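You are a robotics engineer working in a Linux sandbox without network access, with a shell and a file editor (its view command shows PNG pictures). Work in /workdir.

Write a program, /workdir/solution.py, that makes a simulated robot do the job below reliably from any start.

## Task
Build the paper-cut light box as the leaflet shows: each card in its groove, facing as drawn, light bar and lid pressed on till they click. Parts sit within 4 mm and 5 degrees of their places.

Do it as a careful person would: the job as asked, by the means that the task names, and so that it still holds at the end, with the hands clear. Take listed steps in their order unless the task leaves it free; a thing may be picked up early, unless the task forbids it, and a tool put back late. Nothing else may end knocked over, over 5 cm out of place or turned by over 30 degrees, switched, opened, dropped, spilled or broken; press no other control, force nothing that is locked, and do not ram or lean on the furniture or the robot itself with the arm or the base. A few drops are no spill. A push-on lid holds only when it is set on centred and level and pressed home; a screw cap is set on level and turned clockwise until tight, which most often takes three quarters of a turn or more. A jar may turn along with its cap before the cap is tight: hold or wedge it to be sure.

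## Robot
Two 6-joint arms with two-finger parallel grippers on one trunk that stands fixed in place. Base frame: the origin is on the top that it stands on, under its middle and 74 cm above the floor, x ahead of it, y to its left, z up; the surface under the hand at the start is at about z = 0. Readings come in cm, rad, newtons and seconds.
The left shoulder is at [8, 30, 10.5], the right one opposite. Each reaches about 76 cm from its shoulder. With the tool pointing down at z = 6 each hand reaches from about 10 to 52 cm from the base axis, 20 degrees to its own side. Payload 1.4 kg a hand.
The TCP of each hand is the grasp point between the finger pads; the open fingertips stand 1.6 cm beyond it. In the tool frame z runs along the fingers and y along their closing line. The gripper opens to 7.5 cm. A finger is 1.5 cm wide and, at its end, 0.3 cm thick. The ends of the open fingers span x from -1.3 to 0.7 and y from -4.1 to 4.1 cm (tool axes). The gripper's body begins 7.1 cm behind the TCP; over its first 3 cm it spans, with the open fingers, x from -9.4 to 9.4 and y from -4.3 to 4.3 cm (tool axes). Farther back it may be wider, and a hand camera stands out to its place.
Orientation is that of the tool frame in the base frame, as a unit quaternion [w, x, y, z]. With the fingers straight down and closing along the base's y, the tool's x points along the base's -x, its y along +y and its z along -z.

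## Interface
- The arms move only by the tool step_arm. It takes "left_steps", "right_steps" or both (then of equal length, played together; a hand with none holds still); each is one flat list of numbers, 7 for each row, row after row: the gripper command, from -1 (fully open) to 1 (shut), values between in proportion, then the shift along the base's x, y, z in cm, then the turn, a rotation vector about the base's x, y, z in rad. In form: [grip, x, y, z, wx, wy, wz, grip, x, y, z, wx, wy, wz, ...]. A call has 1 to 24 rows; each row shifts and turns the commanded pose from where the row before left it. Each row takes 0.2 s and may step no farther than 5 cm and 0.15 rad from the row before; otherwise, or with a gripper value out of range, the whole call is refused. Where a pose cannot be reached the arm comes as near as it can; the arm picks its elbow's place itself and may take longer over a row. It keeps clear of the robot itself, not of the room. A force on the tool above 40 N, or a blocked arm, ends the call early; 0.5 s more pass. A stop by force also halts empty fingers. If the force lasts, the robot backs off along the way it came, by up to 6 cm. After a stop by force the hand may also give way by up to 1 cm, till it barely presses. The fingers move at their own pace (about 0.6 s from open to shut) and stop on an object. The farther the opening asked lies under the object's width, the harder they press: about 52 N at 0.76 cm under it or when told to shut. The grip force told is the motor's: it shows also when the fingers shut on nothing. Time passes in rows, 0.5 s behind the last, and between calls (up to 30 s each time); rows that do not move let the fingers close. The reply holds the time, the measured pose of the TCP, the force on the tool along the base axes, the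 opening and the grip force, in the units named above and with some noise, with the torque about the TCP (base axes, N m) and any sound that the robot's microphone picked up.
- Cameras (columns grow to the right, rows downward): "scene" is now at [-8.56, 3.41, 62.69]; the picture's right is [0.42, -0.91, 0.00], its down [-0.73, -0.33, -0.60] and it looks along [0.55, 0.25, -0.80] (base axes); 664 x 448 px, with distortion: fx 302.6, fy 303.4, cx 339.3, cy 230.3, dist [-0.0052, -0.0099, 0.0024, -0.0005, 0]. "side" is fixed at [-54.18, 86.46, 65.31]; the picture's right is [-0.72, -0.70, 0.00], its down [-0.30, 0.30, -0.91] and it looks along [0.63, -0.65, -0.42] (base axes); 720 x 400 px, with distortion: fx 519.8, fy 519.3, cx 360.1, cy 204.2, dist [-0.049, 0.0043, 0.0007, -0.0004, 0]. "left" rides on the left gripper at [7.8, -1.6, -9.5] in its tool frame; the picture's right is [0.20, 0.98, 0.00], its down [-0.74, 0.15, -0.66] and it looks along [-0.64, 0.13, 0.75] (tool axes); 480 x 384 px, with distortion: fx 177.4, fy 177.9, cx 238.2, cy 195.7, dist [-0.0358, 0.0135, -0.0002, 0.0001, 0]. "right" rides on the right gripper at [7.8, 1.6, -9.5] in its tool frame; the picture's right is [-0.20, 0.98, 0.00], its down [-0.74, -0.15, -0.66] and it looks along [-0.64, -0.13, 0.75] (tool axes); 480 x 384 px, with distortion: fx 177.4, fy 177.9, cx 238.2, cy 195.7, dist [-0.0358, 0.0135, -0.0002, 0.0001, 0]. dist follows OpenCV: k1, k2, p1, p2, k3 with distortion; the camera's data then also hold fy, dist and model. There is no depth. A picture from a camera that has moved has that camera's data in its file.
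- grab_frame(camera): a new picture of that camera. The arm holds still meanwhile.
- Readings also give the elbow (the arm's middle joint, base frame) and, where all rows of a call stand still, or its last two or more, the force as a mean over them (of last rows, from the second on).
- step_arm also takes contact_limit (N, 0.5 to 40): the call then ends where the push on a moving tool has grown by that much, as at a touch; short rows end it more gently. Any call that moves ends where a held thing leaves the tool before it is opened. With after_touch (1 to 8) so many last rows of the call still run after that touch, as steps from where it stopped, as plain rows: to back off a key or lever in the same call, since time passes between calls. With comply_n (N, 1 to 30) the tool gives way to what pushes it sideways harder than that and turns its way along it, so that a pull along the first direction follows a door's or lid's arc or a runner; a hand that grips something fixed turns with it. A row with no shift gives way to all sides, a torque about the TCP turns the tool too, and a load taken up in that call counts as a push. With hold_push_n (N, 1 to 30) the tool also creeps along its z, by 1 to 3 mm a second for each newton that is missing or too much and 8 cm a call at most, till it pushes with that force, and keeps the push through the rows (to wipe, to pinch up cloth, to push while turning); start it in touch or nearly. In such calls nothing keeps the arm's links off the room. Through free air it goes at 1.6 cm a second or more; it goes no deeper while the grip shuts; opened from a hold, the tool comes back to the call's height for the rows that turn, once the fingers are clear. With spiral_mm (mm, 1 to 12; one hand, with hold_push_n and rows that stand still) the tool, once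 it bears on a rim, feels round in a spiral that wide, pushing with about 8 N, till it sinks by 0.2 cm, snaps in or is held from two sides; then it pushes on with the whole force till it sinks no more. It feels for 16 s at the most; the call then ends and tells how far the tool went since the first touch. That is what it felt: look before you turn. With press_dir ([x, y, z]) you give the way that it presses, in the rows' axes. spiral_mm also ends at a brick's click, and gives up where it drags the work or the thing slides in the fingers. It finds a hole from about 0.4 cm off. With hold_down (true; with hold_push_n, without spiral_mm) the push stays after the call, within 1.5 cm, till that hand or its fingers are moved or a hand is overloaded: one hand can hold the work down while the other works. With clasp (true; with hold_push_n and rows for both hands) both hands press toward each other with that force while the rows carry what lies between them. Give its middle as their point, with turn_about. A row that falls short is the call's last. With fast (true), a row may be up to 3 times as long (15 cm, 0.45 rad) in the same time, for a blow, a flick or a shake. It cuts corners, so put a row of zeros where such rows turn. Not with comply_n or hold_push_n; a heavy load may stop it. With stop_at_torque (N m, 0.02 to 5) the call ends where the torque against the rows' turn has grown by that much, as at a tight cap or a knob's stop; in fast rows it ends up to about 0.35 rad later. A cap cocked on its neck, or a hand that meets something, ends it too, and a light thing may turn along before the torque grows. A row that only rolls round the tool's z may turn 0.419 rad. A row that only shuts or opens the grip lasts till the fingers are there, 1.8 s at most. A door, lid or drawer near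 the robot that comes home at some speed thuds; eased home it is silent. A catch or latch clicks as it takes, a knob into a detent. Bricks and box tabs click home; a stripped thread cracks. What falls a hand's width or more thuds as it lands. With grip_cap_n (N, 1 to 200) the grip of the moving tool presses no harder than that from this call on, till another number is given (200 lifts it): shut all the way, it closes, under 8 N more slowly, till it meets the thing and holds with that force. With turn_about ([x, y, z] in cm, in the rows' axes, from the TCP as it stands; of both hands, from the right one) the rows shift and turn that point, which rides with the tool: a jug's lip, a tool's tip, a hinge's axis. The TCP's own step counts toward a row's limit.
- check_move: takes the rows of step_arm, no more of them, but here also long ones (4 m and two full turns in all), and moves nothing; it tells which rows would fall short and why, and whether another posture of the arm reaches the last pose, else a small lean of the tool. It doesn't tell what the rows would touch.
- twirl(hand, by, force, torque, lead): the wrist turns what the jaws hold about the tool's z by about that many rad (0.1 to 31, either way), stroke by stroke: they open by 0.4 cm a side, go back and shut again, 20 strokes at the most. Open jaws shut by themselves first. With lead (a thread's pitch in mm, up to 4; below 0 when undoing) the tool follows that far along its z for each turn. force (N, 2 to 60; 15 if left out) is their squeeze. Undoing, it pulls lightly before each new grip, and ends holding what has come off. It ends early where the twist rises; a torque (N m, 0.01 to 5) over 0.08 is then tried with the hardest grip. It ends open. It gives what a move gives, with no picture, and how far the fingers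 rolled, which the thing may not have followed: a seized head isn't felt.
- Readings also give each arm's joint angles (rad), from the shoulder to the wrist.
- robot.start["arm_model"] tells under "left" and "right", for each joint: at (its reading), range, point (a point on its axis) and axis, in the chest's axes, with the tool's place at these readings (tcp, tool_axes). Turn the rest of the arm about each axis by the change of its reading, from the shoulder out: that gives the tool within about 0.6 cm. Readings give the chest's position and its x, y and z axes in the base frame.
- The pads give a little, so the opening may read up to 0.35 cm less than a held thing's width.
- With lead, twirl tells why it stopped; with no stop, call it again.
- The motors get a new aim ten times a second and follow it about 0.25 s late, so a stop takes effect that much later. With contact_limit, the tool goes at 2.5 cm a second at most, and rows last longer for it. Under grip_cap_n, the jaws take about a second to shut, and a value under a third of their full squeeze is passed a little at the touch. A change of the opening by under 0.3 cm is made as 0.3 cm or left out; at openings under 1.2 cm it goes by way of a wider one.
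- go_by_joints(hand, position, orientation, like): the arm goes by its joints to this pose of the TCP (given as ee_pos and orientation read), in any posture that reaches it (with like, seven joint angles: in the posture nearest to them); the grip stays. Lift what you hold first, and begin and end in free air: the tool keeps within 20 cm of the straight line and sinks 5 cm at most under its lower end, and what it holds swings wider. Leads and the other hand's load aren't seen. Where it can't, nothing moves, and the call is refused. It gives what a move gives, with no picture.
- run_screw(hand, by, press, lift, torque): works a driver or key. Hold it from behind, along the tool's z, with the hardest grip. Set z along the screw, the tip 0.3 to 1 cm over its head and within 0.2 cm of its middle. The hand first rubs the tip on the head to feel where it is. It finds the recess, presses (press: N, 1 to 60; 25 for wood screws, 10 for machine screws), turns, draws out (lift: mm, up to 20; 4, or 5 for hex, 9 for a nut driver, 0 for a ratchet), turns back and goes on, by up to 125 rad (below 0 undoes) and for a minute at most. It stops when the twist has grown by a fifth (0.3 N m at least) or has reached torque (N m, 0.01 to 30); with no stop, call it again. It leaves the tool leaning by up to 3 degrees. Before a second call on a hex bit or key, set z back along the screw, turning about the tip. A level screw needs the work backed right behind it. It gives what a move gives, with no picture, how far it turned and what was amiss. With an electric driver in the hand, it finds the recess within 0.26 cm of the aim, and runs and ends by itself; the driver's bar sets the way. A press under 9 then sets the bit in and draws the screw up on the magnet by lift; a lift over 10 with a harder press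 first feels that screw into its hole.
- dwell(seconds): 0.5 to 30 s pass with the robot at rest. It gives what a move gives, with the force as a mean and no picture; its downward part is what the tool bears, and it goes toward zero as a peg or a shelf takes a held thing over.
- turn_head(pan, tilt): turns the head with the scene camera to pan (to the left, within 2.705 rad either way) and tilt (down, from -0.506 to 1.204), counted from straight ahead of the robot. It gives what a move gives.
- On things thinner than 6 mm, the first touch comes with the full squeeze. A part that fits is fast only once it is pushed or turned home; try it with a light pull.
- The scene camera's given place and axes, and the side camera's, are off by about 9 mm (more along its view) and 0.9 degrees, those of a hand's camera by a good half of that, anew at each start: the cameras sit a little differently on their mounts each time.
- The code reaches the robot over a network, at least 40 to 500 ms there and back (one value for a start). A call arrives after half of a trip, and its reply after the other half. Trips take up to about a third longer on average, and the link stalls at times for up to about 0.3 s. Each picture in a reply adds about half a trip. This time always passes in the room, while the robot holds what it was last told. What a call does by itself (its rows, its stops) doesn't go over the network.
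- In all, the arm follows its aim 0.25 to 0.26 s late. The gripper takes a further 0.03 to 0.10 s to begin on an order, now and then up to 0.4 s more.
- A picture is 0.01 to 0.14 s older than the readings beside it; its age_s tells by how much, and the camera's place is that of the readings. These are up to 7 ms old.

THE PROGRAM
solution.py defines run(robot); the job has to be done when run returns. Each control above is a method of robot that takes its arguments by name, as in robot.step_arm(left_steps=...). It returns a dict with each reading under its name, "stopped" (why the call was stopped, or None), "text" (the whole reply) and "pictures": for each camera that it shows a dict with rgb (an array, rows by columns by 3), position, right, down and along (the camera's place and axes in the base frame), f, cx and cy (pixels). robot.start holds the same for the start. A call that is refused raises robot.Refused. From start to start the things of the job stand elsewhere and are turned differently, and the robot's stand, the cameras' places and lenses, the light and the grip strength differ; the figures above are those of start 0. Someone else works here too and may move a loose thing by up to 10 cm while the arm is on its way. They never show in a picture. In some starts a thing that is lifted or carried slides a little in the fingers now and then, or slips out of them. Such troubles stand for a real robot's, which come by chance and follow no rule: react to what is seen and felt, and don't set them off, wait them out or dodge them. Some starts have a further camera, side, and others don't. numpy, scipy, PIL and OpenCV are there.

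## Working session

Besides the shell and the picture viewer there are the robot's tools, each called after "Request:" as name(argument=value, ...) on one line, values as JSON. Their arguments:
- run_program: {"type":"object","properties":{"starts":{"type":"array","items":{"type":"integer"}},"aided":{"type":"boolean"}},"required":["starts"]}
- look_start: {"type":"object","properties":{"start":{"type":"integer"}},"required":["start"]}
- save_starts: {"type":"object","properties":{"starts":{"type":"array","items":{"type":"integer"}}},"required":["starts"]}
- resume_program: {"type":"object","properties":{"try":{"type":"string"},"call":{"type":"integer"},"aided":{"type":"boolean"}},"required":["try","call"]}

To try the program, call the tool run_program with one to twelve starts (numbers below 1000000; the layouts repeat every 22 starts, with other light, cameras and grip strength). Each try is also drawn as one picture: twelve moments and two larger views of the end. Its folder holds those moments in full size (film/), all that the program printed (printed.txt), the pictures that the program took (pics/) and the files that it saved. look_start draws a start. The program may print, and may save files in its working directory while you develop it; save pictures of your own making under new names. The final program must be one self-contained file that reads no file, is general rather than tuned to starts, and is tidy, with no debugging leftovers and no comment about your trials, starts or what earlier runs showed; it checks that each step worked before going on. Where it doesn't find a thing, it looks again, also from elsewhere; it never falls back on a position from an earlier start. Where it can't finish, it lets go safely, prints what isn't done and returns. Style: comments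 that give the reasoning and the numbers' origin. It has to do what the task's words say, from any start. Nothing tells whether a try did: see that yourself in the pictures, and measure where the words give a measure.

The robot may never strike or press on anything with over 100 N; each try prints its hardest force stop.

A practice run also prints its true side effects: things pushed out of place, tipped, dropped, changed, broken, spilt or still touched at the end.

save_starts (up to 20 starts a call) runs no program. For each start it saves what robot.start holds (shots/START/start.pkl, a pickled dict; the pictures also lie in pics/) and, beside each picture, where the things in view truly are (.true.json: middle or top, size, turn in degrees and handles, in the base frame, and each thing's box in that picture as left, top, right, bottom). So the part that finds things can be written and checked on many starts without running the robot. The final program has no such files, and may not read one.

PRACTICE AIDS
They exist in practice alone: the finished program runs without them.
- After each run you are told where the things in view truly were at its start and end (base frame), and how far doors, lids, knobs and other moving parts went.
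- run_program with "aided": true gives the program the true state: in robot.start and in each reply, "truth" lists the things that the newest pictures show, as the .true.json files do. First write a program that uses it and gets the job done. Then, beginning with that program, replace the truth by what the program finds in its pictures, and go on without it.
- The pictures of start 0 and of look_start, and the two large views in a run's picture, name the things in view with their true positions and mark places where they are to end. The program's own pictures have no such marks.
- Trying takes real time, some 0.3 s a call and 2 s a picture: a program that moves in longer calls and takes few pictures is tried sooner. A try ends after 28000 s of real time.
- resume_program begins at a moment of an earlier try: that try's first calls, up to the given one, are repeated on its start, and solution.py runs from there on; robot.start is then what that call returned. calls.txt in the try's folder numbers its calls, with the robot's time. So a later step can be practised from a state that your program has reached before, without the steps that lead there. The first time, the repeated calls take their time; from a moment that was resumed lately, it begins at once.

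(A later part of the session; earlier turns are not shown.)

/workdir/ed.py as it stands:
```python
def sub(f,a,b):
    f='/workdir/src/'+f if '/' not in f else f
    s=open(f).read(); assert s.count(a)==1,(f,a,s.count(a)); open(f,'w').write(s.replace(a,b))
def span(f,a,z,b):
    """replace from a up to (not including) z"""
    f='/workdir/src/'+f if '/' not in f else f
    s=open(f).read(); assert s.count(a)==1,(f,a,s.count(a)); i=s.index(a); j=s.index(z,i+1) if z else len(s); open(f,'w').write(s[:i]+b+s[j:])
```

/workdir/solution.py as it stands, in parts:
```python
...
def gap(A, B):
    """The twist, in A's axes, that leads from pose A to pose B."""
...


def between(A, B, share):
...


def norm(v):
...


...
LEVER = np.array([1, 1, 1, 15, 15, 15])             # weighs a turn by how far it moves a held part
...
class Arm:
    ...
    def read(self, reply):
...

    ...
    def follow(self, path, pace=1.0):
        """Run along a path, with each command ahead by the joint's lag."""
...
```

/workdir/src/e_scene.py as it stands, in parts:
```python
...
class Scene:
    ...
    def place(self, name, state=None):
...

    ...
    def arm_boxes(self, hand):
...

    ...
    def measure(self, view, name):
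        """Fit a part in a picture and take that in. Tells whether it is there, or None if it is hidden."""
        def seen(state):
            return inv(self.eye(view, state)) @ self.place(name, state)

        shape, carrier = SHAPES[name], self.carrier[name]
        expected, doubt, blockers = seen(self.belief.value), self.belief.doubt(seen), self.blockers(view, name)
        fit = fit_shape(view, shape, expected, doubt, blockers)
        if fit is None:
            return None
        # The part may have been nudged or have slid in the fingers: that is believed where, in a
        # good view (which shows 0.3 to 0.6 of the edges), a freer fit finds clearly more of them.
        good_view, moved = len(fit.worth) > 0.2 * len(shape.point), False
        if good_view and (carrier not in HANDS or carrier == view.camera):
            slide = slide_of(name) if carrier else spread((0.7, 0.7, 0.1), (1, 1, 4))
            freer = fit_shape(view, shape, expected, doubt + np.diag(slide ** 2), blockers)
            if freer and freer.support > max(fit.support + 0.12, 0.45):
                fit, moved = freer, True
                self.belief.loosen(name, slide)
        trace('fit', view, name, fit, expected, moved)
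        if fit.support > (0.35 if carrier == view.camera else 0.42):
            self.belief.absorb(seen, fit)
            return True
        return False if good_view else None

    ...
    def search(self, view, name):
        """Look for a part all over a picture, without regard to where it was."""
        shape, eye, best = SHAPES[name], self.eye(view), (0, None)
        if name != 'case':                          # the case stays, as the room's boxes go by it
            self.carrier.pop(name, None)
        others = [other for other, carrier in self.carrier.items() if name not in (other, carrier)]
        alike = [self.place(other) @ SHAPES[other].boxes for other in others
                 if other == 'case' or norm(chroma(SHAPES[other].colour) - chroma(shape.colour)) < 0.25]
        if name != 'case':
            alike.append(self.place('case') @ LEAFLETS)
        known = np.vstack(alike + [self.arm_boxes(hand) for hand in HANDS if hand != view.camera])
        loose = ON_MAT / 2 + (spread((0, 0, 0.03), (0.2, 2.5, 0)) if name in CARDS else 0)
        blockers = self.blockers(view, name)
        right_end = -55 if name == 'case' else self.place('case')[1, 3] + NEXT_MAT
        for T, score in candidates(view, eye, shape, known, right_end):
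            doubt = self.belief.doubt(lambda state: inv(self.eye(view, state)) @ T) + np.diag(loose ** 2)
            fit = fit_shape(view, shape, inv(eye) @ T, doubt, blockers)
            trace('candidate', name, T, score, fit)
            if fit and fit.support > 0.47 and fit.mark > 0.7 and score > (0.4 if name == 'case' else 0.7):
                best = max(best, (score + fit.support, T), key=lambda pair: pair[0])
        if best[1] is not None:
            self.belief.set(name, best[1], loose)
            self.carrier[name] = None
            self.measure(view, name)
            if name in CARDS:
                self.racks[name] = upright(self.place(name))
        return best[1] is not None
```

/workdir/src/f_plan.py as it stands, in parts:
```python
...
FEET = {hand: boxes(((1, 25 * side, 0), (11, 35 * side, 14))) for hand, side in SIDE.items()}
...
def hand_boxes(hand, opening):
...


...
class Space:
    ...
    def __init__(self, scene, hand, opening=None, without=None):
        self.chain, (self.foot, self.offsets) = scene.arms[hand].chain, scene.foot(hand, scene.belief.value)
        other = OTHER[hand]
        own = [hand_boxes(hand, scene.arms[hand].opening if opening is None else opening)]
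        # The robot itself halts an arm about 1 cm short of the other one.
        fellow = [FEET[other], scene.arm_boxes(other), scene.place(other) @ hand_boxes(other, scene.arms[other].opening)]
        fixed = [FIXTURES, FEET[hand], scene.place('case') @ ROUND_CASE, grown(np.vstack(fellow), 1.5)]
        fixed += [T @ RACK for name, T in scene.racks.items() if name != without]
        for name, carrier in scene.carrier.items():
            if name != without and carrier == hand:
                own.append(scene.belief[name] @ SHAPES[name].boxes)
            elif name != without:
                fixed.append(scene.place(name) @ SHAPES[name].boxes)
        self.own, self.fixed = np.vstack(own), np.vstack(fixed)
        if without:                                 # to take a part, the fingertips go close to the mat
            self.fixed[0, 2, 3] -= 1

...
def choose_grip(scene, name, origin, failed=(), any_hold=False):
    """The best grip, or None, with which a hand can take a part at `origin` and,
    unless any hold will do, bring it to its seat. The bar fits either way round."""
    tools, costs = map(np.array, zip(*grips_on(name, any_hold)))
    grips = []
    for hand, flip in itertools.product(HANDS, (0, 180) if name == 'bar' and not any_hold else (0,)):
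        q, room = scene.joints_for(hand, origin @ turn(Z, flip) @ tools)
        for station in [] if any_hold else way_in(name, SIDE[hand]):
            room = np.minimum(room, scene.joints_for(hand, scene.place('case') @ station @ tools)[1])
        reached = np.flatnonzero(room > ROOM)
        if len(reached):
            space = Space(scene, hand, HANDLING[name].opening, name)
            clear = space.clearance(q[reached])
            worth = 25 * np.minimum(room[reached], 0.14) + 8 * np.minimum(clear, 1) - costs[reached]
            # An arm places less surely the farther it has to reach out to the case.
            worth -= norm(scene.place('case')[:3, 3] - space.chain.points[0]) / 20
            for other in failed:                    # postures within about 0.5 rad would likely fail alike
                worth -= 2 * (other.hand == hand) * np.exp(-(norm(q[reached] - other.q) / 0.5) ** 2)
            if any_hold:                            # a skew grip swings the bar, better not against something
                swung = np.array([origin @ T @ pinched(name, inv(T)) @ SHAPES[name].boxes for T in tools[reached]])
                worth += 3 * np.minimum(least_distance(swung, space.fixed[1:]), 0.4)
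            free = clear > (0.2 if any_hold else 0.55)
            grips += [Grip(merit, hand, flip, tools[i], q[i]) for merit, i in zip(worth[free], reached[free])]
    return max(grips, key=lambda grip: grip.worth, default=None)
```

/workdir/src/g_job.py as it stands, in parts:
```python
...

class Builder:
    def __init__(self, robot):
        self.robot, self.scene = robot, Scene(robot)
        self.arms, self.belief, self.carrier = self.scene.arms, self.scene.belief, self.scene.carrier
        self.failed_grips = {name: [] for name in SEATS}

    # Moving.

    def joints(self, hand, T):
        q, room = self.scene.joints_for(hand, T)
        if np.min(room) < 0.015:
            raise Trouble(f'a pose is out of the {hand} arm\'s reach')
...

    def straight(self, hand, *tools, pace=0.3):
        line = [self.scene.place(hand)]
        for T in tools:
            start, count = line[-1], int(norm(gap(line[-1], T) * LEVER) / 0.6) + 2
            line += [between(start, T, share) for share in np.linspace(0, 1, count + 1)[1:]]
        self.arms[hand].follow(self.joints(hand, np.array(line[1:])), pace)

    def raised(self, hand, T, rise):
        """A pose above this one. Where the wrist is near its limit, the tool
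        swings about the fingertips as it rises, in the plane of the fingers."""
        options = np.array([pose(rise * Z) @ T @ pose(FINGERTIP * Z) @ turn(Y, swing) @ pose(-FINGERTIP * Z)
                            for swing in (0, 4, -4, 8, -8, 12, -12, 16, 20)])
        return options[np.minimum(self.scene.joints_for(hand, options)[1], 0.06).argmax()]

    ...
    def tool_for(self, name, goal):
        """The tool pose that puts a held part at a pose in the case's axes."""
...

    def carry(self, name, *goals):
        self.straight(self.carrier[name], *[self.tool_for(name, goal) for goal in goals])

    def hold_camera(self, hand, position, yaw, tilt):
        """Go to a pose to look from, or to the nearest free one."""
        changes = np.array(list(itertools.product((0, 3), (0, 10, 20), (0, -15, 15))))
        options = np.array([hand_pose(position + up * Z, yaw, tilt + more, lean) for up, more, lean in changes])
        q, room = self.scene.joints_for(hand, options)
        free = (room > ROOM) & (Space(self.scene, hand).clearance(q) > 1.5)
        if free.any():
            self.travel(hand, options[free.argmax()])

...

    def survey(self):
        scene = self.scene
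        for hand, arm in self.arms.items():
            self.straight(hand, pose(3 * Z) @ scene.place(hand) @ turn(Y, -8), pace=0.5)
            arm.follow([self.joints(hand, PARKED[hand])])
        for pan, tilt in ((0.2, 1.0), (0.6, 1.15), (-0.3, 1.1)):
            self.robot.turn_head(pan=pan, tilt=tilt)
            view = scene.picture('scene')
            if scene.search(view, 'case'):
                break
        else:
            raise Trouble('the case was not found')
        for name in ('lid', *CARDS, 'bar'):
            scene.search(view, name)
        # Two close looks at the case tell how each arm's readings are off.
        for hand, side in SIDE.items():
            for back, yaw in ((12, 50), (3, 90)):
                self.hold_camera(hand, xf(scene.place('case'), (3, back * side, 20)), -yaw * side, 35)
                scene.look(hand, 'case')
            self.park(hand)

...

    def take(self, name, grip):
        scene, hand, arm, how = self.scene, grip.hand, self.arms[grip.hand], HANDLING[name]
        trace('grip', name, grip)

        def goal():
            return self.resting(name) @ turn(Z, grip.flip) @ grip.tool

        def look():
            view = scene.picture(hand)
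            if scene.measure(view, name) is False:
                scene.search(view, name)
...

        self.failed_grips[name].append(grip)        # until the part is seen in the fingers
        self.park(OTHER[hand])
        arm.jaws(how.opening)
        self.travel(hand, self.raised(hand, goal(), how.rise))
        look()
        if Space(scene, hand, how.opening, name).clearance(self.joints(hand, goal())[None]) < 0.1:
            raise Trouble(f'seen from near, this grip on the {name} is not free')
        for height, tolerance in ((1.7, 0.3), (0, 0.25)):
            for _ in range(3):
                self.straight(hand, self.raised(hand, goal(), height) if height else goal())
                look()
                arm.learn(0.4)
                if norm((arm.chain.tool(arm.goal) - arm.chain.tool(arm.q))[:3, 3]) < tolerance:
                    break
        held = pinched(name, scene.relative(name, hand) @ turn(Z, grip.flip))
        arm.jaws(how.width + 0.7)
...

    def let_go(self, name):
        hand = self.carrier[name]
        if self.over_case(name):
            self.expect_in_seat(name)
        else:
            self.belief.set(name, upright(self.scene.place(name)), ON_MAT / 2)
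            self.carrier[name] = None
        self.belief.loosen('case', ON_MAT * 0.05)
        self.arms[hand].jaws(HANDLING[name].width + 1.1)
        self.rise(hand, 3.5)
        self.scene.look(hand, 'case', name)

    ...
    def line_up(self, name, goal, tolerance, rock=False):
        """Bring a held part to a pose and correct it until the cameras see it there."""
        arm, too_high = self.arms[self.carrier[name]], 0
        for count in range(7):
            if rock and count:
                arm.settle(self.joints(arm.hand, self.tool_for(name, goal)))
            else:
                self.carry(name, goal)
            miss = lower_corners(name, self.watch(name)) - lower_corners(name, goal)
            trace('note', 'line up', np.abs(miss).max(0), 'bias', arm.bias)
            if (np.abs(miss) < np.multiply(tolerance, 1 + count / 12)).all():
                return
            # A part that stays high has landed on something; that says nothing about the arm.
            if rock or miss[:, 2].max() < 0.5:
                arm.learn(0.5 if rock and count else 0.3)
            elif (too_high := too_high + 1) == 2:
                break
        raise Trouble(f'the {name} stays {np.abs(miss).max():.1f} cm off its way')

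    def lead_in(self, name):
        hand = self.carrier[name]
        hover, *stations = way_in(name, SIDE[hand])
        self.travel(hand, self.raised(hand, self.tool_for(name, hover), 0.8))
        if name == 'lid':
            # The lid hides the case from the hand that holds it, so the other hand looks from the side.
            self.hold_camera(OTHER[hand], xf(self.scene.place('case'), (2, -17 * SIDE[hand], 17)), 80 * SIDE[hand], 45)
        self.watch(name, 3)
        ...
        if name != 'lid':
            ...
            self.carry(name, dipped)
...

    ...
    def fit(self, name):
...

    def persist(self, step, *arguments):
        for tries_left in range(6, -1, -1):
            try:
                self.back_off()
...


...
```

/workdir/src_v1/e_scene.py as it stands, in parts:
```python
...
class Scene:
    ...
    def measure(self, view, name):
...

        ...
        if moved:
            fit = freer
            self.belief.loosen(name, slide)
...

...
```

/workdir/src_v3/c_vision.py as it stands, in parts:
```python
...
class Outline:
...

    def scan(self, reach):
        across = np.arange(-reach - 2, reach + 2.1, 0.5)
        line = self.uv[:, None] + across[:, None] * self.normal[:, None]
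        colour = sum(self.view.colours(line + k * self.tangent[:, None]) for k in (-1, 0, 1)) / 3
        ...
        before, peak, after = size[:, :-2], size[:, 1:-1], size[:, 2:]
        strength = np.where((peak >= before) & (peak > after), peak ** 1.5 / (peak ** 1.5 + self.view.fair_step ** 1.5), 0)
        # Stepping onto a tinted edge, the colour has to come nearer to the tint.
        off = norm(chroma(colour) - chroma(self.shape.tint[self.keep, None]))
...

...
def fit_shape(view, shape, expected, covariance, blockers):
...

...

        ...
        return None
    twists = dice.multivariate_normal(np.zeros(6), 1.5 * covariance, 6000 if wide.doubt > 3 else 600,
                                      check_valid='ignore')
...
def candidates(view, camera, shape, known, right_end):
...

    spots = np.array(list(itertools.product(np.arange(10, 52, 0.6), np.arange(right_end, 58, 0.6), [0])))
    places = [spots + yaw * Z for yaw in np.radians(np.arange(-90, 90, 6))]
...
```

```bash
cd /workdir; python3 - <<'E'
from ed import *
sub('c_vision.py','''        strength = np.where((peak >= before) & (peak > after), peak ** 1.5 / (peak ** 1.5 + self.view.fair_step ** 1.5), 0)
''','''        strength = ((peak >= before) & (peak > after)) * peak ** 1.5 / (peak ** 1.5 + self.view.fair_step ** 1.5)
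''')
sub('c_vision.py','''    def scan(self, reach):
''','''    def scan(self, reach):
        """Find the steps within so many px of each point, each with a strength from 0 to 1."""
''')
sub('c_vision.py','''    twists = dice.multivariate_normal(''','''    # Parallel edges make false minima, so thousands of poses are tried roughly and the four best distinct ones refined.
    twists = dice.multivariate_normal(''')
sub('c_vision.py','''    spots = np.array(''','''    # A step of the grid moves an edge by about as much as the probes stand off it.
    spots = np.array(''')
sub('e_scene.py','''        if fit.support > (0.35 if''','''        # Chance finds about 0.3 of the edges. Less proof is asked for a part that the fingers are known to hold.
        if fit.support > (0.35 if''')
sub('e_scene.py','''            if fit and fit.support > 0.47''','''            # Edges, mark and colour all have to agree. The case's colour is near the table's, so it scores lower.
            if fit and fit.support > 0.47''')
sub('f_plan.py','''        fellow = [FEET[other], scene.arm_boxes(other), scene.place(other) @ hand_boxes(other, scene.arms[other].opening)]
''','''        fellow = [FEET[other], scene.arm_boxes(other),
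                  scene.place(other) @ hand_boxes(other, scene.arms[other].opening)]
''')
sub('f_plan.py','''            worth = 25 *''','''            # Room counts up to 0.14 rad, more than readings and lag are off together, and clearance up to 1 cm.
            worth = 25 *''')
sub('g_job.py','''class Builder:
''','''class Builder:
    """The steps of the job. Each checks its result and raises Trouble where that is wrong."""

''')
sub('g_job.py','''    def survey(self):
''','''    def survey(self):
        """Lift the arms out of the head's view and find what stands on the mat."""
''')
sub('g_job.py','''    def take(self, name, grip):
''','''    def take(self, name, grip):
        """Come down on a part in stages, looking at each, then pinch it, lift it and see that it came along."""
''')
sub('g_job.py','''        for height, tolerance in ((1.7''','''        # The open jaws have 0.7 cm or more to spare on each side; under half of that may be missed.
        for height, tolerance in ((1.7''')
sub('g_job.py','''    def let_go(self, name):
''','''    def let_go(self, name):
        """Open by about 5 mm a side, which stays clear of the case's walls, and draw up."""
''')
sub('g_job.py','''        """Bring a held part to a pose and correct it until the cameras see it there."""
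''','''        """Bring a held part to a pose and correct it until the cameras see its lower corners there.
        The tolerance is across the grooves, along the part, and in height."""
''')
sub('g_job.py','''    def lead_in(self, name):
''','''    def lead_in(self, name):
        """Follow a part's way in. The tolerances are tight while it can still land on
        the rim, and wide once the case guides it."""
''')
sub('g_job.py','''    def persist(self, step, *arguments):
''','''    def persist(self, step, *arguments):
        """Try a step up to seven times, each time from free air."""
''')
E
cat > mkfinal.py <<'E'
#!/usr/bin/env python3
import glob,re
s=''.join(open(f).read() for f in sorted(glob.glob('/workdir/src/[a-g]_*.py')))
s=re.sub(r'(?m)^ *trace\(.*\n','',s)
for a,b in (("good_view, moved = len(fit.worth) > 0.2 * len(shape.point), False","good_view = len(fit.worth) > 0.2 * len(shape.point)"),("fit, moved = freer, True","fit = freer")):
    assert s.count(a)==1; s=s.replace(a,b)
s=re.sub(r'\n+(# -----)',r'\n\n\n\1',s).rstrip()+'\n'
open('/workdir/solution.py','w').write(s)
E
chmod +x mkfinal.py; ./mkfinal.py; wc solution.py; awk 'length>120{print FILENAME": "FNR": "length}' solution.py; grep -nE "trace|open\(|pickle|print\(|start [0-9]|TODO" solution.py; python3 -m pyflakes solution.py 2>&1 | head; python3 - <<'E'
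import ast,re,collections
s=open('/workdir/solution.py').read(); t=ast.parse(s)
loads=collections.Counter([n.id for n in ast.walk(t) if isinstance(n,ast.Name) and isinstance(n.ctx,ast.Load)]+[n.attr for n in ast.walk(t) if isinstance(n,ast.Attribute) and isinstance(n.ctx,ast.Load)])
defs={n.id for n in ast.walk(t) if isinstance(n,ast.Name) and isinstance(n.ctx,ast.Store)}|{n.attr for n in ast.walk(t) if isinstance(n,ast.Attribute) and isinstance(n.ctx,ast.Store)}|{n.name for n in ast.walk(t) if isinstance(n,(ast.FunctionDef,ast.ClassDef))}
print('unused',[d for d in defs if not loads[d]])
for f in ast.walk(t):
    if isinstance(f,ast.FunctionDef):
        L={n.id for n in ast.walk(f) if isinstance(n,ast.Name) and isinstance(n.ctx,ast.Load)}
        u=[n for n in {n.id for n in ast.walk(f) if isinstance(n,ast.Name) and isinstance(n.ctx,ast.Store)}|{a.arg for a in f.args.args} if n not in L and n not in('_','self')]
        if u: print(f.name,u)
E
grep -n "self.carry(\|self.straight(" solution.py
```

```text
 1482  9369 75233 solution.py
1466:                print(f'Trying again, as {trouble}.')
1476:        print('The light box is built.')
1478:        print(f'Not fitted: {", ".join(to_do)}, as {trouble}.')
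1482:        print(f'The hands are not clear, as {trouble}.')
python3.13: No module named pyflakes
unused ['__getitem__', '__init__', 'run', '_']
1145:        self.straight(hand, self.raised(hand, self.scene.place(hand), height))
1152:        self.straight(self.carrier[name], *[self.tool_for(name, goal) for goal in goals])
1173:            self.straight(hand, pose(3 * Z) @ scene.place(hand) @ turn(Y, -8), pace=0.5)
1243:                self.straight(hand, self.raised(hand, goal(), height) if height else goal())
1327:        self.carry(name, spot)
1355:                self.carry(name, goal)
1379:            self.carry(name, dipped)
1381:            self.carry(name, lowered)
1415:            self.straight(hand, pose(-0.2 * Z) @ release)
```

```bash
cd /workdir; python3 - <<'E'
from ed import *
span('g_job.py','    def straight(self','    def raised(self','''    def straight(self, hand, T, pace=0.3):
        start = self.scene.place(hand)
        shares = np.linspace(0, 1, int(norm(gap(start, T) * LEVER) / 0.6) + 3)[1:]
        self.arms[hand].follow(self.joints(hand, np.array([between(start, T, share) for share in shares])), pace)

''')
span('g_job.py','    def carry(self','    def hold_camera(self','''    def carry(self, name, goal):
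        self.straight(self.carrier[name], self.tool_for(name, goal))

''')
E
./mkfinal.py; rm -rf src_v4; cp -r src src_v4; cp solution.py final_v4.py; python3 -c "import solution; print('ok', solution.run)"; grep -c trace solution.py
```

```text
ok <function run at 0x7fc59cdf6fc0>
0
```

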